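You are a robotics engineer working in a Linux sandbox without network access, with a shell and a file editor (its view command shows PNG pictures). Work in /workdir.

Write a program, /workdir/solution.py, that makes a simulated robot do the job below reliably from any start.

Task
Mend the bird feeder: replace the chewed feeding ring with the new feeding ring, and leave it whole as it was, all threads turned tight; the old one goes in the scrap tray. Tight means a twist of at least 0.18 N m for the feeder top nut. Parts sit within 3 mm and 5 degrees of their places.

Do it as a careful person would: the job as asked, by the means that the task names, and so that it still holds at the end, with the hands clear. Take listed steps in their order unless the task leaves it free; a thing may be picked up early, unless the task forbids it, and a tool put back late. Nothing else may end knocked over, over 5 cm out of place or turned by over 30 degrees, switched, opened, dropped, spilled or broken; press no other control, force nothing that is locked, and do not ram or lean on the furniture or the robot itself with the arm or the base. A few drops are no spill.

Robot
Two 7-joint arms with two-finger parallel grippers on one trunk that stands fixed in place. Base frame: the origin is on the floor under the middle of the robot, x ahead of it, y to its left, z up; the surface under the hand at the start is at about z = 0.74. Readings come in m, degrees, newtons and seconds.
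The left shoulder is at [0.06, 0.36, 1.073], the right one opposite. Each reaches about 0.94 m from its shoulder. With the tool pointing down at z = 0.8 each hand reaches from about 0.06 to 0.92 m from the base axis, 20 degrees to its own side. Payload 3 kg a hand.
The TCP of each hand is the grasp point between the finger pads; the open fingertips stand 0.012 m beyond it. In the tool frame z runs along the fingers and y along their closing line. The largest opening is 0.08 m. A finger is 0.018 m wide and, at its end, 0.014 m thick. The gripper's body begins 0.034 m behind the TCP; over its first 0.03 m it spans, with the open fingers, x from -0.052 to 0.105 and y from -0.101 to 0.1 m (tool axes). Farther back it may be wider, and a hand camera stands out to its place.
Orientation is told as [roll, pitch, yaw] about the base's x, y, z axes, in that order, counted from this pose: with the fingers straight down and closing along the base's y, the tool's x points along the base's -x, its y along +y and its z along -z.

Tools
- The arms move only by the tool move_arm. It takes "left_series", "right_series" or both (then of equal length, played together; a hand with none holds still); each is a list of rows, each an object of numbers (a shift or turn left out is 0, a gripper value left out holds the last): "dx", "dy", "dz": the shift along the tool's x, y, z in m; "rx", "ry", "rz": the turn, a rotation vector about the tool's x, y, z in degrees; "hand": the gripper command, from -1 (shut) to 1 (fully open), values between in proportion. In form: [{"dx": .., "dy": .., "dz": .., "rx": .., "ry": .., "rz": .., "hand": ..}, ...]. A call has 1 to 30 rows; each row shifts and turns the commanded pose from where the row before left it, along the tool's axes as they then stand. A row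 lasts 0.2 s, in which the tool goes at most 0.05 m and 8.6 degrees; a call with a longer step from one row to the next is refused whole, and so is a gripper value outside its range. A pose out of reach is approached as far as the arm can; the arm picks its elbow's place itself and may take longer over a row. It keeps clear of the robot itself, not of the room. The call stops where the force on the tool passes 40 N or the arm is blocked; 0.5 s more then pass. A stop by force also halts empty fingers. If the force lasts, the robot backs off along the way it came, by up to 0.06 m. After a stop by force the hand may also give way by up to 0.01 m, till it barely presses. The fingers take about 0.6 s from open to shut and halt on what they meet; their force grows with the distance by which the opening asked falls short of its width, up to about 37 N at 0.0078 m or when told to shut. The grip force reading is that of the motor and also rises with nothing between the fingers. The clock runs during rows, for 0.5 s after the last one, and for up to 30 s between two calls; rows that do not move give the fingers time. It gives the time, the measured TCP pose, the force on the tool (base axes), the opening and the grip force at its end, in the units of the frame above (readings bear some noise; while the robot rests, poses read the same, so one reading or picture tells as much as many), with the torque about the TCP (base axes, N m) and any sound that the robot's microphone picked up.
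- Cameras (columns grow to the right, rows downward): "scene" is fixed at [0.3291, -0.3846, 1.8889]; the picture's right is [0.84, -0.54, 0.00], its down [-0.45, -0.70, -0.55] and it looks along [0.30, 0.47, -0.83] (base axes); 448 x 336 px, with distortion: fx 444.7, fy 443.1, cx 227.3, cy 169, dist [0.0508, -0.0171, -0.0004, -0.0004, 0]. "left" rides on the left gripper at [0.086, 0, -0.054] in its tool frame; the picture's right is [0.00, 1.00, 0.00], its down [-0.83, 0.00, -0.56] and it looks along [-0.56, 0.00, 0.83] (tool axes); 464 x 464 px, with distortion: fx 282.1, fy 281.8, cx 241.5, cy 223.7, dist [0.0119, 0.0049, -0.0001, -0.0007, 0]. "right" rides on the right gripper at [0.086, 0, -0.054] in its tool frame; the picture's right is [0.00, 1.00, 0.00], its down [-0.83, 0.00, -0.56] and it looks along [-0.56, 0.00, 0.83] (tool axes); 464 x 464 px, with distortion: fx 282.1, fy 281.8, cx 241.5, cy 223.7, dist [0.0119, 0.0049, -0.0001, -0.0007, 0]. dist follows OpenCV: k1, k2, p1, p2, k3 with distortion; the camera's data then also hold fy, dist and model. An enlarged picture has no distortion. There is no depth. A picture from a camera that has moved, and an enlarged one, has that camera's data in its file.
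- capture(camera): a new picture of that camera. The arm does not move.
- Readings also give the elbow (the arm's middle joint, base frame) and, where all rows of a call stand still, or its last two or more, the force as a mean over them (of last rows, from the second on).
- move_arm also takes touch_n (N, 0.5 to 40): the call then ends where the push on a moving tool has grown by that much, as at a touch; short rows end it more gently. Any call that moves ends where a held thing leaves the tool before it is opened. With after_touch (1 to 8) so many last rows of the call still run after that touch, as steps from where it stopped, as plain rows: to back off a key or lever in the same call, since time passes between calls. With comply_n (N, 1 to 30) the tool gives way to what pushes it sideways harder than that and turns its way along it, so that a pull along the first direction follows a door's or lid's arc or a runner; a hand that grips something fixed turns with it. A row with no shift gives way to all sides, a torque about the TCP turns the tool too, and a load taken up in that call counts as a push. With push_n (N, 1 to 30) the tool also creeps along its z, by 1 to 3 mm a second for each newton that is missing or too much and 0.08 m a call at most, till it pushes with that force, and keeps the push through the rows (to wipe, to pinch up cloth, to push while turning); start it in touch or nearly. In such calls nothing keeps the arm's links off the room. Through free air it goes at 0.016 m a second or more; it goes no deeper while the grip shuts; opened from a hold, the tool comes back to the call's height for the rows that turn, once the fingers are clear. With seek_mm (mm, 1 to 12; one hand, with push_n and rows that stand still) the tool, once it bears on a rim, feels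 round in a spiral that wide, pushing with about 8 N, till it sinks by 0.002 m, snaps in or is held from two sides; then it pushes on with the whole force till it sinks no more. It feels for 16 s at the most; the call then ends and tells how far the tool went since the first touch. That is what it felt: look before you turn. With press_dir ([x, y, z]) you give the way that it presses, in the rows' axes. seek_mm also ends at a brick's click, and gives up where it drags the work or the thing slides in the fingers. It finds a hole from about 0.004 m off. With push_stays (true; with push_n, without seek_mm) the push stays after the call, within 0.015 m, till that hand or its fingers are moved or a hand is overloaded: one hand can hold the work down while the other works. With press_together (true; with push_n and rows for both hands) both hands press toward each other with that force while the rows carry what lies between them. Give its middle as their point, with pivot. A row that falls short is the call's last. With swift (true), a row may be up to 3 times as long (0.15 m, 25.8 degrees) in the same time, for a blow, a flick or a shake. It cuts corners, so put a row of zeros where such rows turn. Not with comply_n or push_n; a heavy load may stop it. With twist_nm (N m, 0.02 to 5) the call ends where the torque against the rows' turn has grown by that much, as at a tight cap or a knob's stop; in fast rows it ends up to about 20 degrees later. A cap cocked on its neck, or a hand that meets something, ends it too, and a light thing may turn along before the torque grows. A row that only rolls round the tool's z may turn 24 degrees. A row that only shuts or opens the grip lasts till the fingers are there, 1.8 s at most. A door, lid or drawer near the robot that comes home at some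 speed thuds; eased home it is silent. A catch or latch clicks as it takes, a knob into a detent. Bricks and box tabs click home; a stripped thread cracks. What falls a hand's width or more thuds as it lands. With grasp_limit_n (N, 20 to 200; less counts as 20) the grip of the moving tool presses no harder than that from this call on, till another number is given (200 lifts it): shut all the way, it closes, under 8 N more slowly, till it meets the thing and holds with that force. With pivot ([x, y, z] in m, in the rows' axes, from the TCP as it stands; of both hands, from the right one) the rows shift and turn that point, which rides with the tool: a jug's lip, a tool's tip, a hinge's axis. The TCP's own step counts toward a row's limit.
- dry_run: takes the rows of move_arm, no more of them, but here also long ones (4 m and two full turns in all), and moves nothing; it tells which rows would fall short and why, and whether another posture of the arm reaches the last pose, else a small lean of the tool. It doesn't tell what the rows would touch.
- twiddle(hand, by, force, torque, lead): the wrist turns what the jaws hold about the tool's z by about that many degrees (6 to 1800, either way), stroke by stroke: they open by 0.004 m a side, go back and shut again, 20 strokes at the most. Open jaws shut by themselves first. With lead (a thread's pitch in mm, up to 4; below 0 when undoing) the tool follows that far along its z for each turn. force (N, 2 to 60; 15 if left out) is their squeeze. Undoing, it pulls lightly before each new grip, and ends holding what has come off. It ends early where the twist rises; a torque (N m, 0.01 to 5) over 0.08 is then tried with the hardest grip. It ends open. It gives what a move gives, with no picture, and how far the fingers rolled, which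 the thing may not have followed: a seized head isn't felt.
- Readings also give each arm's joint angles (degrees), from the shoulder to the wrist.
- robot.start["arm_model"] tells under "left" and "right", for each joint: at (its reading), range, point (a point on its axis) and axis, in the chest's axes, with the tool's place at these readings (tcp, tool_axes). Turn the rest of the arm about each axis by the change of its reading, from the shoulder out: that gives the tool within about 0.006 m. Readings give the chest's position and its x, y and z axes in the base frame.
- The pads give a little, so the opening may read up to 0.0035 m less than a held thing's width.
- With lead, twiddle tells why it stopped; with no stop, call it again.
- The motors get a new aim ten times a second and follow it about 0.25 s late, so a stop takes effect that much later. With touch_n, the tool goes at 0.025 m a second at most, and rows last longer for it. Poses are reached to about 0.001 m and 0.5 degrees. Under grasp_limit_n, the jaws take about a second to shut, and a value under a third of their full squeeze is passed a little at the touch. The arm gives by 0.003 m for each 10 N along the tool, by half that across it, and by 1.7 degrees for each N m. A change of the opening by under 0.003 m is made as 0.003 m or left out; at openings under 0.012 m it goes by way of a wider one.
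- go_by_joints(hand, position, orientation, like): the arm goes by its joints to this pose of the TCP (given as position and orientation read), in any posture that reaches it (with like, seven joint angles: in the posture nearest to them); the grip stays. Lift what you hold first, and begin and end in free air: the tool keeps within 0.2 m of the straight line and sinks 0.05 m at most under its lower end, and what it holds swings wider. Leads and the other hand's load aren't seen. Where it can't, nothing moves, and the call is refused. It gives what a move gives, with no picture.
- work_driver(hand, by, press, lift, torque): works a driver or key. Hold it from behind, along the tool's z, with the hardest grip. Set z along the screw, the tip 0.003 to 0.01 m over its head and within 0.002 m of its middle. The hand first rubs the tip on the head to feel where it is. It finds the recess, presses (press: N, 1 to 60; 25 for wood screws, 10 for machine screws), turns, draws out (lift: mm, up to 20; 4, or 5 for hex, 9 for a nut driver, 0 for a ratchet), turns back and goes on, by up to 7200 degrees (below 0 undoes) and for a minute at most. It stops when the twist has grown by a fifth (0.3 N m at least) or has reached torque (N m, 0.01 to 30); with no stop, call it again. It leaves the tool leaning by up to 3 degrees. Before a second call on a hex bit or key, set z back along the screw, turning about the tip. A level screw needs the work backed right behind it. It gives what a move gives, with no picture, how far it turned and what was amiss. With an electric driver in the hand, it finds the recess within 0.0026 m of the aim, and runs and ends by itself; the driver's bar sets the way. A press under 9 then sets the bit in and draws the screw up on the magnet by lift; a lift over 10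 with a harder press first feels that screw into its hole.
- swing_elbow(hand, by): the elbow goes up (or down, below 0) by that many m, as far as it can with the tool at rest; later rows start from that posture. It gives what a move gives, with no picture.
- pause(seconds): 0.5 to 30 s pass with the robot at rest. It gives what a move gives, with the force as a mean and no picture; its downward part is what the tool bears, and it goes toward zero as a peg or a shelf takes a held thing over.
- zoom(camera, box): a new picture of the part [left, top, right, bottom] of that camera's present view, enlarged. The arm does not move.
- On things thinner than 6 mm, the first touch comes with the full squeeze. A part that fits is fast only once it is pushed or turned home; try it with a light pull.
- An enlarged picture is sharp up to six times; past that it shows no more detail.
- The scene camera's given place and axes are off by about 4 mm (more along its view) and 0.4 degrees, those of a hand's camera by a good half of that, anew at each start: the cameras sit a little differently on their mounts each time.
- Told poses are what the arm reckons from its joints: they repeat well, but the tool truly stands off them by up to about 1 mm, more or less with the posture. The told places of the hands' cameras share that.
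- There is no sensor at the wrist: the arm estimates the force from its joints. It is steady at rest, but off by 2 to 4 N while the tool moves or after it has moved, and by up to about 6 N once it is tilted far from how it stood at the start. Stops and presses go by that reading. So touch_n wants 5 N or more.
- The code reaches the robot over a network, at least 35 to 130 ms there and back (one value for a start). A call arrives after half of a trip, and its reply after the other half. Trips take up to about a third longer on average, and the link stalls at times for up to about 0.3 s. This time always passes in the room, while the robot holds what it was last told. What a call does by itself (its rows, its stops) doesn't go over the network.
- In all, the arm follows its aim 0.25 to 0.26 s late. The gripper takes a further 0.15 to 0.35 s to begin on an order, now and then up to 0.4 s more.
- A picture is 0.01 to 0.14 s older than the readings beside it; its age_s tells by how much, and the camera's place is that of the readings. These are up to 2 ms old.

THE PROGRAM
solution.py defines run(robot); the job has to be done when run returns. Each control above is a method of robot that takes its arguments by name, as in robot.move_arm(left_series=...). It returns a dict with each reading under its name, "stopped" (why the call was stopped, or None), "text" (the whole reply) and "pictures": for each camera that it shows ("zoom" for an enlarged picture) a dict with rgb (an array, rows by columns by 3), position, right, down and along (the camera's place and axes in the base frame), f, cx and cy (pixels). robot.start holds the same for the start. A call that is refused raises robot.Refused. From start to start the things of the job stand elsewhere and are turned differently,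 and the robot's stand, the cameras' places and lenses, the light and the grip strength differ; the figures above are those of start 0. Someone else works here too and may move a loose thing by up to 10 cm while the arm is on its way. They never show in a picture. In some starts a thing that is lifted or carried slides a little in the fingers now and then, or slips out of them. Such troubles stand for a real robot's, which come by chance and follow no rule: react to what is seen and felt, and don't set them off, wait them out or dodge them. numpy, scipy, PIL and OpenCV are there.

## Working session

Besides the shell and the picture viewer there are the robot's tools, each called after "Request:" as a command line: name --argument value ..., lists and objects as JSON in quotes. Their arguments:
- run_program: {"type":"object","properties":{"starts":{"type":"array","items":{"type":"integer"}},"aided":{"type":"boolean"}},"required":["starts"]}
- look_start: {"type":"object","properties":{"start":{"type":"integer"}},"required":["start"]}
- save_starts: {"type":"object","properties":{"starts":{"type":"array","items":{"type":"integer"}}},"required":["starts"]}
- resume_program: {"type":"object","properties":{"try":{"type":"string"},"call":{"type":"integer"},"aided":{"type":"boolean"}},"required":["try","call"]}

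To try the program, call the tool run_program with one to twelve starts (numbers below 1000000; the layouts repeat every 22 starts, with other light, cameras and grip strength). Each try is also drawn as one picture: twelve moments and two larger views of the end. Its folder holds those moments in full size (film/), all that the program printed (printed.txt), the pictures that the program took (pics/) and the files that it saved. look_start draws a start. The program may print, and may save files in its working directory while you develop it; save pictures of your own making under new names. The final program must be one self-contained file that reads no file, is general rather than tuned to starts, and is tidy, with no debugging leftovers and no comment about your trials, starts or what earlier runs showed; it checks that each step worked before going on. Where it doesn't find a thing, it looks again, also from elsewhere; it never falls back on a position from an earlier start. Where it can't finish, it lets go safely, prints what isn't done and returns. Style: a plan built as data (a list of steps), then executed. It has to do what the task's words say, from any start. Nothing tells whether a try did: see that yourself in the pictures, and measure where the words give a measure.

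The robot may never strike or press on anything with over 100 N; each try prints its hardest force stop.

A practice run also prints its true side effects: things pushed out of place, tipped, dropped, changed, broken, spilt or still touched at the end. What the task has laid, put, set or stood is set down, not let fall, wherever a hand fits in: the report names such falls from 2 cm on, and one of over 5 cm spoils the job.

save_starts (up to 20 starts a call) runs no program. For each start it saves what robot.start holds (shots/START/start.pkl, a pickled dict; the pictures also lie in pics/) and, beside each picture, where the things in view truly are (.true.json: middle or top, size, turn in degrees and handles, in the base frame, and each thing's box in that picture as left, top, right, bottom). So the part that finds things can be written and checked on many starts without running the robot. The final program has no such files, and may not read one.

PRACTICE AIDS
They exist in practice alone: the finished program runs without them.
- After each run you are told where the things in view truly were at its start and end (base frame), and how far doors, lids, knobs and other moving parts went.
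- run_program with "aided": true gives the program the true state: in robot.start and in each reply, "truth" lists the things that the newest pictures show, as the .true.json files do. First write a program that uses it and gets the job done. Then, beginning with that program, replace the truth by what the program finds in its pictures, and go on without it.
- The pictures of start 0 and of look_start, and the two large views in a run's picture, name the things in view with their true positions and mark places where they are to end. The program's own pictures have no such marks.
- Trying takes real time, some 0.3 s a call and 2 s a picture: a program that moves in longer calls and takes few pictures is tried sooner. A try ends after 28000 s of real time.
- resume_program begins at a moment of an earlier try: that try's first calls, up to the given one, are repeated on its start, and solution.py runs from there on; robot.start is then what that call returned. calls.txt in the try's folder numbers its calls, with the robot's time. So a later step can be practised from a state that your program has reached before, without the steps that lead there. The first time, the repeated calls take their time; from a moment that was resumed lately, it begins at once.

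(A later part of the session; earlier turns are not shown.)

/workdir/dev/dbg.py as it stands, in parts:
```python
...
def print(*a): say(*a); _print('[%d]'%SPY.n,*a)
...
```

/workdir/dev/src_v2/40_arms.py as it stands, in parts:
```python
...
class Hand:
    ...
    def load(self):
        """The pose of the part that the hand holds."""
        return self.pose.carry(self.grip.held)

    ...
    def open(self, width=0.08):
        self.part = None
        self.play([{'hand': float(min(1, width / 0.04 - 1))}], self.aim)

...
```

```bash
cd /workdir/dev; sed -n 1,300p src/60_job.py
```

```text
# ---------------------------------------------------------------- the work

PITCH, THREAD = 0.00125, 0.007   # the nut's rise in a turn, and from its seat to where it comes free
TWIST = 0.35                     # N m; well over the 0.18 asked for, as the wrist's reading is rough
PRESS = 15                       # N; holds the feeder down on the table against that twist
# Where to try next, from the spot that was measured, when a part does not go in.
SEEK = [np.zeros(3)] * 2 + list(around(0.0012, 0.0, np.arange(5) * 0.8 * np.pi))


class Job(Bench):
    """The steps of the job. Each one starts from whatever state the bench is in, so it can be tried again."""

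    # -- taking and putting down

    def holder(self, name):
        return next((hand for hand in self.hands if hand.part == name), None)

    def way_to(self, name, hands, grips):
        """The first of the grips in which one of the hands can take the part, or None."""
        without = self.stack if name in self.stack else [name]
        ways = (self.approach(hands, grip, self.at[name], without, 0.003) for grip in grips)
        return next(filter(None, ways), None)

    def come_to(self, name, way):
        """Bring an open hand round a part. False if the part was not where it was thought to be."""
        hand, mounted = way.hand, name in self.stack
        self.clear_for(hand)
        if hand.opening < 0.078:
            hand.open()
        if not hand.mount_error and not self.examine(hand, name):
            self.search(hand, name)
            return False
        if mounted and not self.check_feeder(hand, way.stance.standoff):
            return False
        self.travel(hand, way.grip.stance(self.at[name], way.stance.yaw).standoff)
        moved = self.close_up(hand, name)
        if moved is None:
            self.search(hand, 'dish' if mounted else name)
        if moved is None or moved > 0.012:
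            return False
        stance = way.grip.stance(self.at[name], way.stance.yaw)
        hand.go(stance.toward(hand.aim, 0.5), step=0.015)
        touched = hand.go(hand.corrected(stance), step=0.005, touch_n=9)
        if touched and np.linalg.norm(hand.pose.p - stance.pose.p) > 0.003:
            hand.go(stance.standoff, step=0.015)
            return False
        return True

    def check_feeder(self, hand, stance):
        """Look at the feeder from over a stance. False if it had been moved."""
        self.travel(hand, stance.shifted(UP * max(0, self.level + 0.23 - stance.pose.p[2])))
        moved = self.close_up(hand, 'dish', 0.015)
        if moved is None:
            self.search(hand, 'dish')
        return moved is not None and moved < 0.015

    def pick_up(self, name, hand, grips):
        """Pick a part up, from the table or off the rod: in one of the grips, else in any. Gives the hand with it."""
        for _ in range(24 if self.on_rim(name) else 6):
            if self.holder(name):
                return self.holder(name)
            if name in self.stack:
                self.make_way(name, self.at[name])
            way = self.way_to(name, [hand], grips)
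            if not way and name not in self.stack:
                way = self.way_to(name, self.hands, any_grips(name, self.at[name].lean))
            NOTE('way', self, name, way)
            if not way:
                self.fetch_from_under_roof(name)
            elif self.come_to(name, way):
                way.hand.shut(name, way.grip)
                if not self.lift(way.hand):
                    self.let_go(way.hand, self.at[name])
                    self.check_feeder(way.hand, way.hand.aim)
                    if not self.on_rim(name):
                        raise Trouble(f'the {name} does not come away')
        raise Trouble(f'the hand did not get to the {name}')

    def fetch_from_under_roof(self, name):
        """Move a loose part that no hand can get at, with the roof out of the way meanwhile."""
        if name in self.stack or self.stack[-1] != 'roof' or self.off_axis(self.middle(name)) > 0.15:
            raise Trouble(f'no hand can get at the {name}')
        self.park('roof')
        self.park(name)
        self.mount('roof')

    def take(self, name, hand, grip):
        """Get a part into that hand and grip, by way of other grips and spots if it has fallen or is hemmed in."""
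        for _ in range(5):
            holder = self.pick_up(name, hand, [grip])
            if holder is hand and hand.grip.like(grip):
                return
            self.put_aside(holder, holder.pose.p, (hand, grip))
        raise Trouble(f'the {name} cannot be held as it has to be')

    def make_way(self, name, pose):
        """Move a loose part that keeps the hand from holding a part at a pose on the feeder."""
        def free(*without):
            return self.approach(self.hands[:1], GRIPS[name], pose, [*self.stack, name, *without], 0.003)

        if not free() and not any(hand.part for hand in self.hands):
            for other in GRIPS:
                if other not in self.stack and free(other):
                    return self.park(other)

    def lift(self, hand):
        """Raise the part just gripped until it is free. False, with the part back down, if it holds on."""
        name, start = hand.part, hand.aim
        mounted = name in self.stack
        axis = self.at['dish'].axis if mounted else UP
        if self.on_rim(name):
            free = self.ease_off_rim(hand)
        else:
            free = not hand.go(start.shifted(axis * 0.012), step=0.003, touch_n=6 if name == 'nut' and mounted else 12)
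        if not free:
            hand.go(start, step=0.003, touch_n=14)
            return False
        if mounted:
            self.stack.remove(name)
            hand.go(start.shifted(axis * (SEAT['tip'] + 0.018 - SEAT[name])), step=0.012)
        self.inspect(hand)
        return True

    def on_rim(self, name):
        """Whether a loose part leans on the rim of the dish, where it may be caught."""
        beyond = self.off_axis(self.middle(name)) - SHAPES['dish'].radius
        return 8 < self.at[name].lean < 50 and abs(beyond) < SHAPES[name].radius

    def ease_off_rim(self, hand):
        """Draw the part up. True if it was free; if it takes the dish along, the dish's weight is left to work on it.

        The part creeps in the fingers meanwhile, so it then needs a new grip in any case.
        """
        slack, start, axis, free = hand.force[2], hand.aim, hand.load.axis, True
        for rise in (0.008, 0.013, 0.018):
            hand.go(start.shifted(axis * rise), step=0.003)
            for _ in range(4):
                NOTE('pull', self, hand, rise, slack)
                if hand.force[2] > slack - 5:
                    break
                free = False
                hand.wait(5)
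        return free

    def lower(self, hand, stance, axis, force):
        """Lower the tool along an axis toward a stance until its part touches. Gives how far short it stays."""
        def over():
            return (hand.pose.p - stance.pose.p) @ axis

        if over() < 0.012 or not hand.go(hand.corrected(stance.shifted(axis * 0.008)), step=0.005, touch_n=force + 2):
            hand.go(hand.aim.shifted(axis * (-over() - 0.009)), step=0.002, touch_n=force)
        NOTE('lowered', self, hand, over())
        return over()

    def let_go(self, hand, pose):
        """Open the fingers, draw back, and see whether the part has stayed at a pose."""
        name = hand.part
        self.note(name, pose)
        hand.open(hand.grip.width + 0.014)
        hand.go(hand.aim.standoff, step=0.015)
        hand.open()
        if self.close_up(hand, name) is None:
            if name in self.stack:
                self.stack.remove(name)
            self.search(hand, name)

    def set_down(self, hand, spot, without=(), also=None):
        """Carry the part to a spot on the table or in the tray and release it. False if something is in the way."""
        name = hand.part
        way = self.approach([hand], landing(name, hand.grip)[1], spot, [name, *without], 0.002, True, also)
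        if not way:
            return False
        self.travel(hand, way.stance.shifted(UP * 0.03))
        with contextlib.suppress(Trouble):
            self.inspect(hand)
        if self.lower(hand, landing(name, hand.grip)[1].stance(spot, way.stance.yaw), UP, 6) > 0.006:
            hand.go(hand.aim.shifted(UP * 0.04), step=0.015)
            return False
        self.let_go(hand, upright(*hand.load.p[:2], spot.p[2]) if hand.load.lean < 30 else hand.load)
        return True

    def put_aside(self, hand, near, *takers):
        """Put the hand's part on a free spot of the table."""
        tried = []
        for _ in range(3):
            spot = self.parking(hand, near, takers, tried)
            NOTE('spot', self, hand.part, spot)
            if self.set_down(hand, spot):
                return
            tried.append(spot.p)
        raise Trouble(f'the {hand.part} could not be set down')

    def park(self, name):
        """Put a part aside, to be mounted later."""
        hand, grip = self.hands[0], GRIPS[name]
        self.put_aside(self.pick_up(name, hand, [grip]), self.at['dish'].p - [0.08, 0, 0], (hand, grip))

    # -- the rings

    def ready_new_ring(self):
        """Move the new ring to where it can be held from the side, unless it stands so already."""
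        name, hand = 'new ring', self.hands[0]
        if not self.holder(name) and self.gap(self.middle(name)[None], [name]) < 0.04 and not self.examine(hand, name):
            self.search(hand, name)
        if self.holder(name) or not self.approach([hand], GRIPS[name], self.at[name], [name], 0.01):
            holder = self.pick_up(name, hand, [RING_FROM_ABOVE])
            self.put_aside(holder, self.at['dish'].p + [0, 0.15 * hand.side, 0], (hand, GRIPS[name]))

    def tray_hand(self):
        return min(self.hands, key=lambda h: np.linalg.norm(self.at['tray'].p - h.arm.points[0]))

    def take_old_ring_off(self):
        """Stand the old ring on the table, if possible within reach of the hand nearest to the tray."""
        holder = self.pick_up('old ring', self.hands[0], [GRIPS['old ring']])
        takers = [(hand, RING_FROM_ABOVE) for hand in (self.tray_hand(), holder)]
        self.put_aside(holder, (self.at['dish'].p + self.at['tray'].p) / 2, *takers)

    def in_tray(self):
        place = self.at['tray'].into(self.middle('old ring'))
        return bool(np.all(np.abs(place[:2]) < Tray.half[:2] - 0.02) and place[2] < Tray.floor + 0.032)

    def across_tray(self, yaw):
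        """Whether fingers at that yaw would open along the tray's long side."""
        return abs(tool_axes(yaw)[:, 1] @ self.at['tray'].R[:, 0]) > 0.8

    def scrap_old_ring(self):
        hand = self.tray_hand()
        if hand.part or not self.in_tray():
            self.take('old ring', hand, RING_FROM_ABOVE)
            for stance in self.viewpoints(hand, self.at['tray'].p, 0.14)[:1]:
                self.travel(hand, stance)
            if self.close_up(hand, 'tray', 0.015) is None:
                self.search(hand, 'tray')
            floor = upright(*self.at['tray'].p[:2], self.level + Tray.floor)
            if not self.set_down(hand, floor, ['tray'], self.across_tray) or not self.in_tray():
                raise Trouble('the old ring is not in the tray')
        self.rest(hand)

    # -- building up

    def rod_view(self, hand, yaw):
        """The stance from which the camera sees the rod's tip past, or through, the part."""
        stance = hand.grip.stance(self.seat('tip').shifted(UP * 0.025), yaw)
        return stance.shifted(-stance.pose.R[:, 0] * (0.08 if hand.grip.tilt < 45 else 0))

    def yaw_to_mount(self, hand):
        way = self.approach([hand], hand.grip, self.seat(hand.part), [*self.stack, hand.part], 0.002, True,
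                            lambda yaw: self.can_stand(hand, self.rod_view(hand, yaw)))
        if not way:
            raise Trouble(f'the hand has no room to put the {hand.part} on')
        return way.stance.yaw

    def aim_at_rod(self, hand, yaw):
        """Hold the part over the feeder and measure the rod's tip. Gives the pose that the part is to take."""
        name = hand.part
        for _ in range(4):
            tip = self.seat('tip')
            self.travel(hand, self.rod_view(hand, yaw))
            self.inspect(hand)
            view = hand.look(tip.out(around(0.035 if hand.grip.tilt < 45 else 0.025, 0.0, CIRCLE)))
            others = self.things(['rod'])
            rough = locate(view, [(SHAPES['tip'], 0.0)], [tip], others, 0.012, (0.002, 0.0005, 0.01, 1))
            NOTE('seen', self, 'tip', rough)
            if rough:
                self.note('dish', self.at['dish'].shifted((rough.p - tip.p) * [1, 1, 0]))
                goal = self.seat(name)
                if name == 'tube':
                    ring = locate(view, self.group('new ring'), [self.seat('new ring')], self.things(['new ring']),
                                  0.002, (0.001, 0.0005, 0.01, 1))
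                    NOTE('seen', self, 'new ring', ring)
                    if ring:
                        goal = goal.shifted((ring.p - self.seat('new ring').p) * [1, 1, 0])
                return goal
            self.search(hand, 'dish')
        raise Trouble('the rod does not show')

    def thread_on(self, hand, height=0.0):
        """Put the part over the rod and down to that height over its seat."""
        name, yaw = hand.part, self.yaw_to_mount(hand)
        for attempt, offset in enumerate(SEEK):
            if attempt % 3 != 2 and (attempt < 2 or self.over_rod(hand)):
                goal = self.aim_at_rod(hand, yaw)
            aim = goal.shifted(offset + goal.axis * height)
            catch = {'tube': 0.008, 'new ring': 0.008}.get(name, SEAT['tip'] + 0.002 - SEAT[name] - height)
            ready = hand.grip.stance(aim.shifted(aim.axis * (catch + 0.005)), yaw)
            if self.over_rod(hand):
                hand.go(ready.shifted(aim.axis * ((hand.pose.p - ready.pose.p) @ aim.axis)), step=0.02)
                if hand.go(hand.corrected(ready.shifted(aim.axis * 0.006)), step=0.005, touch_n=9):
                    hand.go(hand.aim.shifted(UP * 0.01), step=0.005)
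            hand.settle(ready, 0.0004)
            over = self.slide_down(hand, aim)
            if over > 0.0028 and abs(over - catch) < 0.004:
                hand.feel_in(-aim.axis)
                over = aim.into(self.inspect(hand).p)[2]
                NOTE('felt', over)
                if 0.0028 < over < catch - 0.004:
                    over = self.slide_down(hand, aim)
            if over < 0.0028:
                return
            hand.go(hand.aim.shifted(aim.axis * max(0.006, catch + 0.005 - over)), step=0.005)
```

```bash
cd /workdir/dev; sed -n 300,600p src/60_job.py
```

```text
            hand.go(hand.aim.shifted(aim.axis * max(0.006, catch + 0.005 - over)), step=0.005)
            if attempt % 3 == 0:
                hand.go(hand.grip.stance(self.seat('tip').shifted(UP * 0.025), yaw), step=0.012)
        raise Trouble(f'the {name} does not go onto the rod')

    def slide_down(self, hand, goal):
        """Lower the part toward a pose until it touches. Gives how far over that pose it stays."""
        over = self.lower(hand, hand.grip.stance(goal, hand.aim.yaw), goal.axis, 7)
        return over if abs(over) < 0.0015 else goal.into(self.inspect(hand).p)[2]

    def over_rod(self, hand):
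        return self.seat('tip').into(hand.load.p)[2] > 0.004

    def check_seated(self, name):
        place = self.seat(name).into(self.at[name].p)
        askew = angle(self.at[name].axis, self.at['dish'].axis)
        NOTE('seated', self, name, place, askew)
        if np.linalg.norm(place[:2]) > 0.003 or not -0.004 < place[2] < 0.0025 or askew > 3:
            raise Trouble(f'the {name} does not sit in its place')

    def mount(self, name):
        """Put a part in its place on the feeder."""
        hand = self.hands[0]
        self.make_way(name, self.seat(name))
        self.take(name, hand, GRIPS[name])
        self.thread_on(hand)
        self.stack.append(name)
        self.let_go(hand, hand.load)
        self.check_seated(name)

    def ports_off(self):
        """By how many degrees the new ring has to turn to face as the old one did."""
        return (self.ports['old ring'] - self.ports['new ring'] + 45) % 90 - 45

    def put_new_ring_on(self):
        """Mount the new ring and turn it on its seat, a stroke at a time, to face as the old one did."""
        name, hand, grip = 'new ring', self.hands[0], GRIPS['new ring']
        self.mount(name)
        for _ in range(8):
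            ways = {round(w.stance.yaw, -1): w for w in self.approaches([hand], grip, self.at[name], self.stack, 0.005)}
            yaws = longest_run(np.sort(self.yaws(hand, grip.tilt)), lambda yaw: yaw in ways)
            NOTE('turn ring', yaws, self.ports_off())
            if abs(self.ports_off()) <= 2 or len(yaws) < 2:
                break
            start = min(yaws, key=lambda yaw: abs(yaw + self.ports_off() / 2 - np.mean(yaws)))
            if self.come_to(name, ways[start]):
                hand.shut(name, grip)
                seat, end = hand.load, np.clip(start + self.ports_off(), yaws[0], yaws[-1])
                hand.go(*(grip.stance(seat.shifted(UP * 0.002), yaw) for yaw in (start, end)), turn=4, touch_n=12)
                self.lower(hand, grip.stance(seat, end), seat.axis, 7)
                self.let_go(hand, hand.load)
        self.check_seated(name)
        if abs(self.ports_off()) > 4:
            print(f'The ports of the new ring stay turned by {abs(self.ports_off())} degrees.')

    # -- the nut

    def stroke_range(self, hand):
        """The longest run of yaws through which the hand can turn the nut."""
        def free(yaw):
            stance = GRIPS['nut'].stance(self.seat('nut'), yaw)
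            reach, room = hand.arm.reach(stance), self.clearance(stance.pose.out(points), [*self.stack, 'nut'])
            return bool(reach and reach[0] > 8 and room > 0.005)

        points = hand_points(0.04)
        yaws = longest_run(range(-240, 150, 10), free)
        if len(yaws) < 8:
            raise Trouble('the hand has no room to turn the nut')
        return yaws[0], yaws[-1]

    def come_to_nut(self):
        for _ in range(5):
            way = self.way_to('nut', self.hands[:1], [GRIPS['nut']])
            if way and self.come_to('nut', way):
                return
        raise Trouble('the hand did not get to the nut')

    def nut_gap(self, hand):
        """Measure, with the fingers open round it, how far the nut stands over the roof."""
        nut = self.at['nut']
        view = hand.look(nut.out(np.vstack([around(0.034, z, CIRCLE) for z in (-0.02, 0.02)])))
        for name, lifts in (('roof', [0]), ('nut', np.arange(-0.003, 0.0031, 0.001))):
            guesses = [self.at[name].shifted(UP * lift) for lift in lifts]
            pose = locate(view, self.group(name), guesses, self.things([name]), 0.005, (0.002, 0.002, 0.5, 1))
            NOTE('seen', self, name, pose)
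            if not pose:
                raise Trouble('the nut is not between the fingers')
            if name == 'roof':
                self.note('dish', self.at['dish'].shifted(pose.p - self.at['roof'].p))
            self.at[name] = Pose(pose.p, self.at['dish'].R)
        gap = self.at['roof'].into(self.at['nut'].p)[2] - (SEAT['nut'] - SEAT['roof'])
        NOTE('gap', self, gap)
        return gap

    def new_grip(self, hand, yaw, measure):
        """Let go of the nut, turn back to a yaw and grip it again. Gives its gap if that is to be measured."""
        hand.open(0.042)
        hand.roll_to(yaw)
        gap = self.nut_gap(hand) if measure else None
        hand.settle(GRIPS['nut'].stance(self.at['nut'], yaw), 0.0007)
        hand.shut('nut', GRIPS['nut'])
        return gap

    def turn_nut(self, hand, yaw, **options):
        start = hand.aim.yaw
        stopped = hand.roll_to(yaw, (yaw - start) / 360 * PITCH, **options)
        self.at['nut'] = self.at['nut'].shifted(self.at['dish'].axis * (hand.stance.yaw - start) / 360 * PITCH)
        return stopped

    def unscrew(self):
        hand = self.hands[0]
        if 'nut' not in self.stack:
            return
        self.come_to_nut()
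        low, high = self.stroke_range(hand)
        for stroke in range(int(2 * THREAD / PITCH * 360 / (high - low))):
            gap = self.new_grip(hand, low, stroke % 3 == 0)
            if gap is not None and gap < 0.0012:
                self.turn_nut(hand, low + 40, turn=8, push_n=PRESS)
                self.turn_nut(hand, high, push_n=4)
            else:
                self.turn_nut(hand, high)
            if self.seat('nut').into(self.at['nut'].p)[2] > THREAD + 0.0003 and self.lift(hand):
                return
        raise Trouble('the nut does not come off')

    def screw_on(self):
        hand = self.hands[0]
        low, high = self.stroke_range(hand)
        if 'roof' not in self.stack:
            self.mount('roof')
        if 'nut' in self.stack:
            self.come_to_nut()
        else:
            self.take('nut', hand, GRIPS['nut'])
            self.thread_on(hand, THREAD)
            self.stack.append('nut')
            self.at['nut'] = hand.load
            self.turn_nut(hand, low, turn=12, push_n=5)
        idle = []
        for stroke in range(int(2 * THREAD / PITCH * 360 / (high - low))):
            guess = self.seat('nut').into(self.at['nut'].p)[2]
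            gap = self.new_grip(hand, high, stroke % 2 == 0 or guess < 0.003)
            free_run = ((guess if gap is None else gap) - 0.0011) / PITCH * 360
            if free_run > 20:
                self.turn_nut(hand, max(low, high - free_run), push_n=6)
                idle.append(hand.torque[2])
            if self.tighten(hand, low, np.median(idle) if idle else 0.15):
                hand.open(0.042)
                gap = self.nut_gap(hand)
                hand.go(hand.aim.shifted(UP * 0.07), step=0.015)
                if gap > 0.0012:
                    raise Trouble('the nut binds before it is down')
                return
        raise Trouble('the nut does not get tight')

    def tighten(self, hand, low, idle):
        """Turn on slowly, pressing the feeder down so that it stays put. True once the nut is tight.

        idle is the twist that the wrist reads while the nut runs free.
        """
        twists = []
        while hand.aim.yaw > low + 10:
            if twists:
                stopped = self.turn_nut(hand, hand.aim.yaw - 4, turn=3, push_n=PRESS)
            else:
                stopped = self.turn_nut(hand, max(low, hand.aim.yaw - 100), turn=5, push_n=PRESS, twist_nm=0.25)
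            twists.append(0.25 if stopped else hand.torque[2] - idle)
            NOTE('twists', np.round(twists, 2), round(idle, 2))
            if min(twists[-2:]) > TWIST and len(twists) > 1 or len(twists) > 10 and np.median(twists) > 0.75 * TWIST:
                self.turn_nut(hand, hand.aim.yaw - 4, turn=3, push_n=PRESS)
                return True
            if max(twists[-3:]) < 0.22:
                twists = []
        return False

    # -- the end

    def check_whole(self):
        """See that the feeder stands whole, and draw the hands back."""
        hand = self.hands[0]
        if not self.check_feeder(hand, plain(*(self.at['dish'].p + [-0.08, 0, 0.25]))):
            raise Trouble('the feeder is not where it was')
        for name in ('roof', 'nut'):
            if self.close_up(hand, name, 0.005) is None:
                raise Trouble(f'the {name} does not show on the feeder')
            self.check_seated(name)
        for hand in self.hands:
            self.rest(hand)

    def empty(self, hand):
        """Leave a hand open and drawn back, with what it carried on the table."""
        if hand.part and hand.part not in self.stack:
            grip = GRIPS[hand.part]
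            self.put_aside(hand, hand.pose.p, (self.hands[0], grip), (hand, grip))
        elif hand.opening < 0.078:
            hand.open()
            hand.go(hand.aim.standoff, step=0.015)

    def recover(self):
        """Get back to a state from which a step can start over."""
        for hand in self.hands:
            if hand.wound and hand.pose.p[2] > self.level + 0.2:
                self.rest(hand)
            self.empty(hand)
            if hand.lost and hand.lost[0] not in self.stack:
                name, pose = hand.lost
                self.at[name] = upright(*pose.p[:2], self.level)
                self.search(hand, name)
            hand.lost = None

    def put_straight_down(self, hand):
        if hand.part and hand.part not in self.stack:
            hand.go(hand.aim.shifted(UP * (self.level - hand.pose.p[2])), step=0.005, touch_n=6)
            hand.part = None

    def give_up(self):
        """Put down whatever is held, and draw the hands back."""
        for hand, action in itertools.product(self.hands, (self.empty, self.put_straight_down, self.empty, self.rest)):
            with contextlib.suppress(*self.mishaps):
                action(hand)


PLAN = [
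    ('find the things', Job.survey),
    ('check the camera on the feeder', Job.measure_feeder),
    ('unscrew the nut', Job.unscrew),
    ('put the nut aside', Job.park, 'nut'),
    ('take the roof off', Job.park, 'roof'),
    ('take the collar off', Job.park, 'collar'),
    ('get the new ring ready', Job.ready_new_ring),
    ('take the tube off', Job.park, 'tube'),
    ('take the chewed ring off', Job.take_old_ring_off),
    ('put the new ring on', Job.put_new_ring_on),
    ('put the tube on', Job.mount, 'tube'),
    ('put the collar on', Job.mount, 'collar'),
    ('put the roof on', Job.mount, 'roof'),
    ('screw the nut on tight', Job.screw_on),
    ('put the chewed ring in the scrap tray', Job.scrap_old_ring),
    ('check the feeder', Job.check_whole),
]
TRIES = 5


def perform(job, step, arguments):
    """Do a step, starting it over after trouble. Gives the last trouble, or None if it worked."""
    trouble = None
    for _ in range(TRIES):
        try:
            if trouble:
                job.recover()
            step(job, *arguments)
            return None
        except job.mishaps as error:
            trouble = error
            print(f'Trouble: {trouble}.')
    return trouble


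def run(robot):
    job = Job(robot)
    for index, (title, step, *arguments) in enumerate(PLAN):
        NOTE('step', job, title)
        if perform(job, step, arguments):
            job.give_up()
            print('Not done: ' + '; '.join(title for title, *_ in PLAN[index:]) + '.')
            return
    print('The feeder is mended and the chewed ring is in the scrap tray.')
```

```bash
cd /workdir/dev; cat t17.py t18.py t5.py vis.py dbg.py sm.py build.sh
```

```text
"""collect skin colours of all things, with each camera's wood colour -> colours.pkl"""
import re
from vis import *
seen=pickle.load(open('surveys.pkl','rb'))
spots=lattice(np.arange(0.45,0.8,0.01),np.arange(-0.45,0.45,0.01),[0.74])
def col(views):
    colours=np.vstack([sample(v.rgb,v.pixels(spots))[v.framed(v.pixels(spots))] for v in views])+1
    w=colours[:,0]/colours[:,2]
    return np.median(colours[w>=np.median(w)],axis=0), np.median(colours,axis=0)
def truth_of(n):
    T={}
    for f in glob.glob(f'/workdir/shots/{n%22}/pics/*.true.json'):
        j=json.load(open(f))
        for t in (j if isinstance(j,list) else j.get('things',j)): T[t['name']]=t
    return T
out=[]
def add(n,cam,kind,name,v,pose,others,wood):
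    sh=SHAPES[name]; skin=pose.out(sh.skin(sh.radius/3)); ok=v.unhidden(skin,[(sh,pose)]+others)&v.framed(v.pixels(skin))
    if ok.sum()>10: out.append(dict(n=n,cam=cam,kind=kind,name=name,rgb=sample(cv2.GaussianBlur(v.rgb,(0,0),1.0),v.pixels(skin[ok])),wood=wood))
for n,(d,fs) in sorted(seen.items()):
    V=[View(loadpic(f[:-5])) for f in fs]; W={'right':col(V[:4]),'left':col(V[4:8])}; T=truth_of(n)
    dish=upright(*T['bird feeder dish']['centre'][:2],0.74); stack=[(SHAPES[k],dish.shifted(UP*SEAT[k])) for k in ('old ring','roof','nut')]
    tray=Pose(np.array([*T['scrap tray']['centre'][:2],0.74]),spin(UP*np.radians(T['scrap tray']['yaw'])))
    for k,v in enumerate(V[:8]):
        cam='right' if k<4 else 'left'
        add(n,cam,'survey','tray',v,tray,stack,W[cam]); add(n,cam,'survey','dish',v,dish,stack,W[cam])
        add(n,cam,'survey','new ring',v,upright(*T['new feeding ring']['centre'][:2],0.74),stack,W[cam]); add(n,cam,'survey','roof',v,stack[1][1],stack,W[cam])
        px=v.pixels(spots[::5]); ok=v.framed(px)
        for p in (dish.p,tray.p): ok&=np.linalg.norm(spots[::5]-p,axis=1)>0.17
        if ok.sum()>30: out.append(dict(n=n,cam=cam,kind='survey',name='wood',rgb=sample(cv2.GaussianBlur(v.rgb,(0,0),1.0),px[ok]),wood=W[cam]))
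    if not os.path.exists(d+'/log.txt'): continue
    calls=[int(l.split()[0]) for l in open(d+'/calls.txt') if l.split()[-1] in('zoom','capture')]
    pics=[p for p in sorted(glob.glob(d+'/pics/*.png')) if '/000_' not in p]
    if len(calls)!=len(pics): continue
    pic=dict(zip(calls,pics))
    for l in open(d+'/log.txt'):
        m=re.match(r'\[(\d+) .*seen (old ring|new ring|collar|roof|nut|tray) \[(.*?)\] lean (\S+).*yaw (\S+)',l)
        if m and float(m.group(4))<3 and int(m.group(1)) in pic:
            p=loadpic(pic[int(m.group(1))][:-4]); v=View(p); name=m.group(2)
            cam='left' if abs(p['rgb'].shape[0]-V[4].rgb.shape[0])<1 and V[4].rgb.shape!=V[0].rgb.shape else None
            cam='right' if (name=='tray' or name=='old ring' and int(m.group(1))>300) else 'left'
            pose=Pose(np.array(m.group(3).split(),float),spin(UP*np.radians(float(m.group(5)))))
            add(n,cam,'close',name,v,pose,[],W[cam])
pickle.dump(out,open('colours.pkl','wb')); print(len(out))
from vis import *
D=pickle.load(open('colours.pkl','rb')); np.set_printoptions(precision=2)
def hsv(d,mode):
    g=1 if mode==0 else np.array([158,132,103])/d['wood'][0]
    if mode==2: g=g/g[1]
    return cv2.cvtColor(np.float32(np.minimum(d['rgb']*g,255)/255)[None],cv2.COLOR_RGB2HSV)[0]
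def share(x,c):
    (h0,h1),(s0,s1),(v0,v1)=COLOURS[c]; h,s,v=x.T
    return np.mean(((h-h0)%360<=h1-h0)&(s>=s0)&(s<=s1)&(v>=v0)&(v<=v1))
for key in sorted({(d['kind'],d['name']) for d in D}):
    S=[d for d in D if (d['kind'],d['name'])==key]; c='wood' if key[1]=='wood' else SHAPES[key[1]].colour
    print(key,len(S),*['| %s'%np.percentile([share(hsv(d,m),c) for d in S],[0,1,5,50]) for m in (0,1,2)])
    for m in (0,1):
        med=np.array([np.median(hsv(d,m),axis=0) for d in S]); print('     ',m,'h',np.percentile(med[:,0],[0,2,50,98,100]).round(),'s',np.percentile(med[:,1],[0,2,50,98,100]),'v',np.percentile(med[:,2],[0,2,50,98,100]))
S=[d for d in D if d['name']=='wood']
for c in COLOURS: print('wood as',c,*[np.percentile([share(hsv(d,m),c) for d in S],[50,95,100]) for m in (0,1)])
import re
from vis import *
def truth_of(n):
    T={}
    for f in glob.glob(f'/workdir/shots/{n%22}/pics/*.true.json'):
        j=json.load(open(f)); 
        for t in (j if isinstance(j,list) else j.get('things',j)): T[t['name']]=t
    return T
class B(Bench):
    def __init__(s): s.level=0.74; s.table=None; s.hands=[]; s.at={}; s.stack=['dish', 'rod', 'old ring', 'tube', 'collar', 'roof', 'nut']
for t in sys.argv[1:]:
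    d='/workdir/runs/'+t; n=int(re.search(r'start(\d+)',t).group(1)); T=truth_of(n)
    fs=[f for f in sorted(glob.glob(d+'/pics/*.json')) if '/000' not in f][:9]
    views=[View(loadpic(f[:-5])) for f in fs]
    b=B(); b.table=Table(0.74,views[:8],[]); out=[t]
    for name,tn in (('dish','bird feeder dish'),('new ring','new feeding ring'),('tray','scrap tray')):
        c=np.array(T[tn]['centre'])
        S=[s for s in (b.spot_in(v,name,0) for v in views) if s]
        p=max(S,key=lambda s:s[0]+b.support(name,s[1],S))[1]; b.note(name,p)
        false=[round(b.support(name,s[1],S),2) for s in S if np.linalg.norm((s[1].p-c)[:2])>0.025]
        out.append(f'{name} {np.round((p.p-c)[:2]*1000)} {b.support(name,p,S):.2f} false {max(false+[0])}')
    print(' | '.join(out),flush=True)
import glob,json,os,sys,pickle,time
from PIL import Image
for f in sorted(glob.glob('/workdir/dev/src/[1-6]*.py')): exec(compile(open(f).read(),f,'exec'))
np.set_printoptions(precision=4,suppress=True,linewidth=200)
def loadpic(base):
    p=json.load(open(base+'.json')); p['rgb']=np.array(Image.open(base+'.png').convert('RGB')); return p
def overlay(view,model,others=[],k=2,col=(0,255,255)):
    im=cv2.resize(view.rgb.astype(np.uint8),None,fx=k,fy=k,interpolation=cv2.INTER_CUBIC)
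    pts,n=view.outline(model,others)
    for u in view.pixels(pts): cv2.circle(im,tuple(np.round(((u+0.5)*k-0.5)*4).astype(int).tolist()),4,col,-1,cv2.LINE_AA,2)
    return im
def sheet(ims,out,cols=3):
    h=max(i.shape[0] for i in ims);w=max(i.shape[1] for i in ims)
    W=np.zeros((h*((len(ims)+cols-1)//cols),w*cols,3),np.uint8)
    for k,i in enumerate(ims): W[h*(k//cols):h*(k//cols)+i.shape[0],w*(k%cols):w*(k%cols)+i.shape[1]]=i
    Image.fromarray(W).save(out)
def toolpose(d,h): return Pose(np.array(d[h+'_position']),Rotation.from_euler('xyz',d[h+'_orientation'],degrees=True).as_matrix()@FINGERS_DOWN)
def NOTE(*a): pass


# ======== dev only
import time, pickle, traceback
np.set_printoptions(precision=4, suppress=True, linewidth=220)
TRUE = {'dish':'bird feeder dish','old ring':'chewed feeding ring','new ring':'new feeding ring','tube':'seed tube','collar':'tube collar','roof':'feeder roof','nut':'feeder top nut','tray':'scrap tray'}
MID = {'dish':.0806,'old ring':.018,'new ring':.018,'tube':.04,'collar':.009,'roof':.022,'nut':.012,'tray':.015}
class Spy:
    def __init__(s, robot): s.r=robot; s.start=robot.start; s.Refused=robot.Refused; s.truth={}; s.n=0; s.t=0; s.fresh=set()
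    def __getattr__(s, k):
        def f(**kw):
            r=getattr(s.r,k)(**kw); s.n+=1; s.t=r.get('clock',s.t)
            if r.get('pictures'): s.fresh={t['name'] for t in r.get('truth') or []}
            for t in r.get('truth') or []: s.truth[t['name']]=t
            return r
        return f
SPY=None; LAST=[]; SHEET=[]
_print=print; LOG=open('log.txt','w',buffering=1)
def say(*a): _print('[%d %.0fs]'%(SPY.n,SPY.t),*a,file=LOG)
def print(*a): say(*a); _print('[%d]'%SPY.n,*a)
def err(name,pose):
    n='dish' if name=='tip' else name; t=SPY.truth.get(TRUE[n])
    if not t or not pose: return ''
    c=pose.out(UP*(MID[n]-(SEAT['tip'] if name=='tip' else 0)))
    return 'err %s tilt %s yaw %s%s'%(np.round((c-t['centre'])*1000,1),t.get('tilt'),t['yaw'],'' if TRUE[n] in SPY.fresh else ' (stale)')
def keep(name,pose):
    sc=' '.join('%.2f/%.2f'%l[4:] for l in LAST)
    if LAST:
        view,group,p,others,e,c=next((l for l in LAST if l[2] is pose),LAST[0])
        im=np.ascontiguousarray(view.rgb.astype(np.uint8))
        for u in view.pixels(view.outline(placed(group,p),others)[0]): cv2.circle(im,tuple(np.clip(np.round(u),-999,999).astype(int).tolist()),1,(0,255,255) if pose else (255,0,255),-1)
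        cv2.putText(im,'%d %s %.2f/%.2f'%(SPY.n,name,e,c),(4,22),0,0.75,(255,255,0),2); SHEET.append(cv2.resize(im,(310,310),interpolation=cv2.INTER_AREA))
    LAST.clear(); return sc
def flush():
    for k in range(0,len(SHEET),30):
        ims=SHEET[k:k+30]; ims=ims+[ims[0]*0]*(-len(ims)%6)
        cv2.imwrite('fits%d.jpg'%(k//30),np.vstack([np.hstack(ims[i:i+6]) for i in range(0,len(ims),6)])[...,::-1])
def snapshot(job):
    return dict(n=SPY.n,at={k:(v.p.tolist(),v.R.tolist()) for k,v in job.at.items()},stack=list(job.stack),level=job.level,table=job.table and dict(job.table.__dict__),
        hands=[dict(name=h.name,part=h.part,grip=h.grip and (h.grip.tilt,tuple(h.grip.held),h.grip.width),me=h.mount_error and tuple(h.mount_error),yaw=h.aim.yaw,aim=tuple(h.aim.pose)) for h in job.hands],
        start=START,more={k:v for k,v in job.__dict__.items() if isinstance(v,(float,int,str,bool))})
SNAPS={}; JOINTS={'left':[],'right':[]}
def NOTE(kind,*a):
    if kind=='locate': LAST.append(a)
    elif kind=='move':
        h,r,o=a; JOINTS[h.name].append(h.joints)
        if VERBOSE or r['stopped'] or o or np.linalg.norm(h.aim.pose.p-h.pose.p)>0.003:
            say('  mv',h.name[0],h.pose.p,'yaw %.0f'%h.stance.yaw,'d',np.round((h.pose.p-h.aim.pose.p)*1000,1),'F',h.force,'T',h.torque,'w',h.opening,o or '',(r['stopped'] or '').replace('the commanded pose is now the measured one','').replace('the force on the tool changed by as much as was asked','TOUCH').replace('the torque grew by the amount asked','TWIST')[:260])
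    elif kind=='found': j,n=a[:2]; keep(n,None); say('found',n,j.at[n].p,'lean %.1f'%j.at[n].lean,a[2:],err(n,j.at[n]))
    elif kind=='seen': j,n,p=a; say(' seen',n,p and p.p,p and 'lean %.1f'%p.lean,keep(n,p),err(n,p))
    elif kind=='held':
        j,h,p=a; d=p and h.load
        say(' held',h.part,p and ('off %s tilt %.1f'%(np.round(d.into(p.p)*1000,1),np.degrees(np.arccos(min(1,d.axis@p.axis))))),keep(h.part,p),err(h.part,p))
    elif kind=='examined':
        j,n,h,res,p,e,views=a; LAST.clear()
        say('exam',n,h.name,'cam',np.round(e.p*1000,1),p.p,'axis',p.axis,'lean %.1f'%p.lean,[('%.0f'%r[2].lean,round(float(r[0]),2),round(float(r[1][-3]),2)) for r in res],err(n,p))
        for v in views: LAST.append((v,j.group(n),p,j.things([n]),0,0)); keep(n,p)
    elif kind=='sighted':
        j,n,s=a; keep(n,s and s[1]); say(' sighted',n,s and ('%.2f'%s[0],s[1].p,'lean %.0f'%s[1].lean,err(n,s[1])))
    elif kind=='way' and a[2]: j,n,w=a; say(' way',n,w.hand.name,'tilt',w.grip.tilt,'yaw %.0f'%w.stance.yaw,'lean %.0f'%j.at[n].lean,'lands %.0f'%landing(n,w.grip)[0])
    elif kind=='map':
        j=a[0]; t=j.table; im=np.zeros((*t.CELLS,3),np.uint8); im[t.to_edge>0]=(90,160,200); im[t.to_unknown==0]=(0,0,255)
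        for s,p in j.things(): cv2.circle(im,tuple(int(v[0]) for v in t.cell(p.p[None])[::-1]),int(s.radius/t.CELL),(255,255,255))
        cv2.imwrite('map.png',im[::-1,::-1])
    elif kind=='lowered': j,h,o=a; say(' lowered',h.part,'%.1f'%(o*1000))
    elif kind=='seated': say(' seated',a[1],np.round(a[2]*1000,1),'%.1f'%a[3])
    elif kind=='pull':
        j,h,rise,slack=a; d,r=SPY.truth.get('bird feeder dish'),SPY.truth.get('new feeding ring')
        say('  pull %.0f'%(rise*1000),'slack',slack,'F',h.force,'w',h.opening,*((r['centre'],r['tilt'],d['centre'],d['tilt'],d['yaw']) if d and r else ()))
    elif kind=='gap': say(' gap %.2f'%(a[1]*1000))
    elif kind=='spot': say(' spot',a[1],a[2].p)
    elif kind=='step':
        for k,v in JOINTS.items():
            if v: say('  joints',k,np.min(v,0).round(),np.max(v,0).round()); v.clear()
        say('STEP',a[1],'cpu %.0f'%time.process_time()); SNAPS[a[1]]=snapshot(a[0]); pickle.dump(SNAPS,open('snaps.pkl','wb'))
    else: say(kind,*a[kind=='way':])
_run=run
def run(robot):
    global SPY,START
    SPY=Spy(robot)
    START=S['start'] if 'S' in globals() else {**{k:v for k,v in robot.start.items() if k!='truth'},'pictures':{k:{**p,'rgb':np.broadcast_to(np.uint8(0),p['rgb'].shape)} for k,p in robot.start['pictures'].items()}}
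    try: _run(SPY)
    except Exception: print(traceback.format_exc())
    flush()
VERBOSE=False
"""sm.py RUN: one line per try"""
import sys,glob,re
for r in sorted(glob.glob(f'/workdir/runs/{sys.argv[1]}_*')):
    L=open(r+'/log.txt').read().splitlines()
    t=[re.sub(r' \d+s\]',']',l)[:90] for l in L if 'Trouble' in l or 'Not done' in l or 'Traceback' in l or 'stay turned' in l]
    print(r.split('/')[-1],L[-1][:40],'| ports',[l.split()[-1] for l in L if 'turn ring' in l],'| tw',[re.sub(r'.*twists ','',l) for l in L if 'twists' in l][-1:],'| gap',[l.split()[-1] for l in L if ' gap ' in l][-1:],t)
#!/bin/bash
# build.sh dev [extra.py] | final
cd /workdir/dev
if [ "$1" = final ]; then cat src/*.py | grep -v "^ *NOTE(" > ../solution.py; else shift; cat src/*.py dbg.py "$@" > ../solution.py; fi
python -m py_compile ../solution.py
```

```bash
cd /workdir/dev; cat > t19.py <<'EOF'
from vis import *
D=pickle.load(open('colours.pkl','rb')); np.set_printoptions(precision=2)
import collections
G=collections.defaultdict(list)
for d in D:
    if d['name']=='tray' and d['kind']=='survey': G[(d['n'],d['cam'])].append(d)
rows=[]
for k,S in G.items():
    w=S[0]['wood'][0]; t=np.median(np.vstack([d['rgb'] for d in S]),axis=0)
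    rows.append((k,w,t))
rows.sort(key=lambda r:r[1][0]/r[1][2])
for k,w,t in rows[:14]+rows[len(rows)//2-4:len(rows)//2+4]+rows[-10:]:
    b=t*np.array([158,132,103])/w
    print(k,k[0]%22,w.round(),'R/B %.2f'%(w[0]/w[2]),'tray',t.round(),'R/B %.2f'%(t[0]/t[2]),'bal',b.round(),'R/B %.2f'%(b[0]/b[2]))
r=np.array([(w[0]/w[2],t[0]/t[2],w[1]/np.sqrt(w[0]*w[2]),t[1]/np.sqrt(t[0]*t[2])) for k,w,t in rows])
print(np.corrcoef(np.log(r).T), np.log(r).std(0))
EOF
python t19.py; python t18.py
```

```text
(100, 'right') 12 [147. 147. 136.] R/B 1.08 tray [130. 153. 178.] R/B 0.73 bal [139. 137. 135.] R/B 1.04
(58, 'right') 14 [203. 192. 172.] R/B 1.18 tray [159. 171. 193.] R/B 0.82 bal [123. 117. 115.] R/B 1.07
(53, 'right') 9 [173. 160. 143.] R/B 1.21 tray [150. 154. 166.] R/B 0.91 bal [138. 127. 119.] R/B 1.15
(91, 'right') 3 [175. 164. 139.] R/B 1.26 tray [163. 174. 173.] R/B 0.94 bal [147. 139. 128.] R/B 1.14
(1, 'right') 1 [155. 146. 123.] R/B 1.26 tray [111. 133. 159.] R/B 0.70 bal [112. 120. 133.] R/B 0.85
(2, 'right') 2 [174. 162. 137.] R/B 1.27 tray [152. 170. 184.] R/B 0.83 bal [138. 139. 138.] R/B 1.00
(58, 'left') 14 [174. 157. 137.] R/B 1.27 tray [159. 182. 192.] R/B 0.83 bal [145. 153. 144.] R/B 1.01
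(108, 'right') 20 [239. 215. 186.] R/B 1.29 tray [190. 207. 231.] R/B 0.82 bal [126. 127. 128.] R/B 0.98
(108, 'left') 20 [177. 158. 136.] R/B 1.30 tray [164. 183. 193.] R/B 0.85 bal [146. 152. 146.] R/B 1.00
(6, 'left') 6 [158. 141. 122.] R/B 1.30 tray [157. 161. 175.] R/B 0.90 bal [157. 150. 148.] R/B 1.06
(84, 'right') 18 [182. 162. 138.] R/B 1.31 tray [139. 142. 145.] R/B 0.96 bal [121. 116. 108.] R/B 1.12
(66, 'left') 0 [187. 169. 142.] R/B 1.32 tray [166. 178. 197.] R/B 0.84 bal [140. 139. 143.] R/B 0.98
(66, 'right') 0 [154. 138. 116.] R/B 1.32 tray [118. 123. 136.] R/B 0.87 bal [121. 117. 120.] R/B 1.00
(16, 'left') 16 [175. 154. 132.] R/B 1.33 tray [125. 131. 146.] R/B 0.86 bal [113. 112. 114.] R/B 0.99
(25, 'right') 3 [183. 153. 123.] R/B 1.49 tray [147. 143. 151.] R/B 0.97 bal [127. 123. 126.] R/B 1.00
(17, 'right') 17 [166. 140. 111.] R/B 1.49 tray [134. 136. 143.] R/B 0.94 bal [128. 128. 133.] R/B 0.97
(3, 'left') 3 [132. 114.  89.] R/B 1.49 tray [116. 121. 125.] R/B 0.93 bal [139. 141. 145.] R/B 0.96
(8, 'right') 8 [148. 126.  99.] R/B 1.49 tray [106. 114. 126.] R/B 0.84 bal [113. 120. 131.] R/B 0.86
(103, 'left') 15 [146. 126.  98.] R/B 1.50 tray [113. 125. 116.] R/B 0.98 bal [123. 131. 123.] R/B 1.00
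(26, 'right') 4 [146. 124.  97.] R/B 1.50 tray [112. 118. 127.] R/B 0.88 bal [122. 125. 135.] R/B 0.90
(37, 'left') 15 [147. 124.  98.] R/B 1.50 tray [118. 127. 125.] R/B 0.94 bal [126. 136. 131.] R/B 0.96
(99, 'left') 11 [130. 110.  86.] R/B 1.50 tray [106. 126. 147.] R/B 0.72 bal [129. 151. 175.] R/B 0.74
(5, 'left') 5 [145. 114.  83.] R/B 1.76 tray [129. 135. 157.] R/B 0.82 bal [140. 156. 195.] R/B 0.72
(18, 'left') 18 [137. 108.  77.] R/B 1.77 tray [112. 115. 115.] R/B 0.97 bal [129. 141. 154.] R/B 0.84
(28, 'left') 6 [154. 119.  86.] R/B 1.78 tray [83. 81. 73.] R/B 1.15 bal [85. 90. 87.] R/B 0.98
(13, 'left') 13 [129.  98.  72.] R/B 1.80 tray [ 95. 101. 107.] R/B 0.89 bal [116. 135. 153.] R/B 0.76
(50, 'left') 6 [154. 117.  85.] R/B 1.81 tray [122. 124. 139.] R/B 0.88 bal [125. 140. 169.] R/B 0.74
(69, 'right') 3 [158. 123.  87.] R/B 1.82 tray [101. 104. 105.] R/B 0.96 bal [101. 112. 125.] R/B 0.81
(13, 'right') 13 [149. 112.  81.] R/B 1.84 tray [103.  98. 106.] R/B 0.97 bal [109. 115. 135.] R/B 0.81
(23, 'left') 1 [134. 101.  72.] R/B 1.86 tray [79. 91. 97.] R/B 0.81 bal [ 93. 119. 139.] R/B 0.67
(9, 'left') 9 [142. 112.  76.] R/B 1.86 tray [76. 84. 85.] R/B 0.89 bal [ 85.  99. 115.] R/B 0.74
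(73, 'left') 7 [144. 109.  77.] R/B 1.87 tray [116. 117. 117.] R/B 0.99 bal [127. 142. 157.] R/B 0.81
[[ 1.    0.24  0.15 -0.05]
 [ 0.24  1.    0.    0.23]
 [ 0.15  0.    1.    0.49]
 [-0.05  0.23  0.49  1.  ]] [0.09 0.1  0.02 0.03]
('close', 'collar') 327 | [0.77 0.82 0.85 0.94] | [0.77 0.82 0.85 0.94] | [0.77 0.82 0.85 0.94]
      0 h [  1.   3. 354. 358. 359.] s [0.43 0.45 0.54 0.65 0.66] v [0.33 0.52 0.67 0.86 0.91]
      1 h [  3. 350. 354. 358. 358.] s [0.46 0.47 0.54 0.61 0.64] v [0.37 0.56 0.69 0.81 0.87]
('close', 'new ring') 290 | [0.46 0.49 0.57 0.74] | [0.47 0.5  0.57 0.74] | [0.47 0.5  0.57 0.74]
      0 h [ 78. 104. 137. 148. 153.] s [0.44 0.52 0.67 0.75 0.78] v [0.12 0.15 0.25 0.37 0.44]
      1 h [ 88. 105. 138. 145. 150.] s [0.45 0.52 0.67 0.76 0.77] v [0.14 0.17 0.26 0.37 0.42]
('close', 'nut') 976 | [0.52 0.56 0.64 0.83] | [0.49 0.56 0.63 0.83] | [0.49 0.55 0.63 0.83]
      0 h [31. 33. 39. 47. 54.] s [0.29 0.38 0.59 0.74 0.79] v [0.27 0.31 0.45 0.69 0.82]
      1 h [33. 35. 40. 46. 50.] s [0.26 0.37 0.58 0.72 0.78] v [0.3  0.35 0.47 0.68 0.79]
('close', 'old ring') 327 | [0.56 0.6  0.63 0.76] | [0.55 0.59 0.63 0.75] | [0.55 0.59 0.63 0.74]
      0 h [ 88.  99. 132. 156. 161.] s [0.24 0.26 0.32 0.4  0.66] v [0.13 0.18 0.31 0.45 0.58]
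      1 h [ 68.  70. 129. 154. 165.] s [0.26 0.27 0.31 0.39 0.66] v [0.16 0.21 0.31 0.42 0.47]
('close', 'roof') 1053 | [0.45 0.57 0.63 0.83] | [0.47 0.56 0.62 0.82] | [0.53 0.58 0.63 0.82]
      0 h [19. 21. 24. 31. 36.] s [0.33 0.51 0.62 0.71 0.74] v [0.33 0.38 0.51 0.74 0.92]
      1 h [20. 22. 24. 31. 37.] s [0.37 0.53 0.61 0.68 0.72] v [0.38 0.42 0.53 0.7  0.76]
('close', 'tray') 69 | [0.53 0.57 0.64 0.86] | [0.47 0.51 0.58 0.83] | [0.47 0.51 0.58 0.83]
      0 h [198. 206. 214. 225. 231.] s [0.1  0.1  0.19 0.31 0.35] v [0.37 0.38 0.51 0.73 0.74]
      1 h [208. 209. 216. 224. 228.] s [0.05 0.07 0.17 0.24 0.27] v [0.37 0.38 0.47 0.63 0.65]
('survey', 'dish') 479 | [0.09 0.24 0.72 0.87] | [0.06 0.22 0.71 0.87] | [0.09 0.25 0.72 0.87]
      0 h [ 25.  28. 203. 224. 256.] s [0.07 0.1  0.23 0.44 0.65] v [0.06 0.07 0.12 0.46 0.69]
      1 h [ 26.  32. 201. 215. 222.] s [0.07 0.09 0.21 0.39 0.66] v [0.07 0.08 0.12 0.49 0.67]
('survey', 'new ring') 378 | [0.   0.   0.   0.72] | [0.   0.   0.   0.73] | [0.   0.   0.   0.73]
      0 h [ 21.  24. 121. 179. 280.] s [0.1  0.19 0.57 0.71 0.75] v [0.05 0.12 0.26 0.69 0.79]
      1 h [ 22.  24. 121. 178. 275.] s [0.05 0.2  0.57 0.7  0.73] v [0.06 0.13 0.28 0.66 0.71]
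('survey', 'roof') 426 | [0.16 0.22 0.37 0.87] | [0.21 0.26 0.41 0.87] | [0.21 0.26 0.41 0.87]
      0 h [ 18.  21.  24. 220. 235.] s [0.1  0.15 0.59 0.7  0.76] v [0.22 0.35 0.53 0.74 0.87]
      1 h [ 20.  22.  24. 221. 231.] s [0.02 0.13 0.59 0.67 0.71] v [0.23 0.4  0.54 0.68 0.75]
('survey', 'tray') 483 | [0.27 0.47 0.58 0.78] | [0.   0.08 0.28 0.75] | [0.   0.08 0.28 0.75]
      0 h [ 59. 203. 214. 227. 244.] s [0.06 0.08 0.19 0.34 0.39] v [0.25 0.39 0.58 0.79 0.93]
      1 h [ 31.  52. 215. 226. 236.] s [0.02 0.04 0.17 0.31 0.39] v [0.32 0.4  0.55 0.73 0.83]
('survey', 'wood') 715 | [0.02 0.53 0.69 0.95] | [0.61 0.64 0.8  0.95] | [0.61 0.64 0.8  0.95]
      0 h [ 26.  28.  34.  44. 111.] s [0.05 0.16 0.28 0.41 0.45] v [0.41 0.51 0.65 0.83 0.99]
      1 h [31. 32. 33. 37. 40.] s [0.19 0.22 0.31 0.34 0.34] v [0.49 0.58 0.65 0.73 0.75]
wood as any [1. 1. 1.] [1. 1. 1.]
wood as wood [0.95 1.   1.  ] [0.95 1.   1.  ]
wood as black [0.03 0.22 0.39] [0.03 0.22 0.37]
wood as steel [0.   0.13 0.39] [0.   0.09 0.25]
wood as green [0.   0.04 0.08] [0.   0.04 0.08]
wood as pale green [0.   0.07 0.22] [0.   0.07 0.19]
wood as red [0.   0.   0.06] [0.   0.   0.06]
wood as copper [0.35 0.95 1.  ] [0.53 0.73 0.85]
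wood as brass [0.73 1.   1.  ] [0.87 0.99 1.  ]
```

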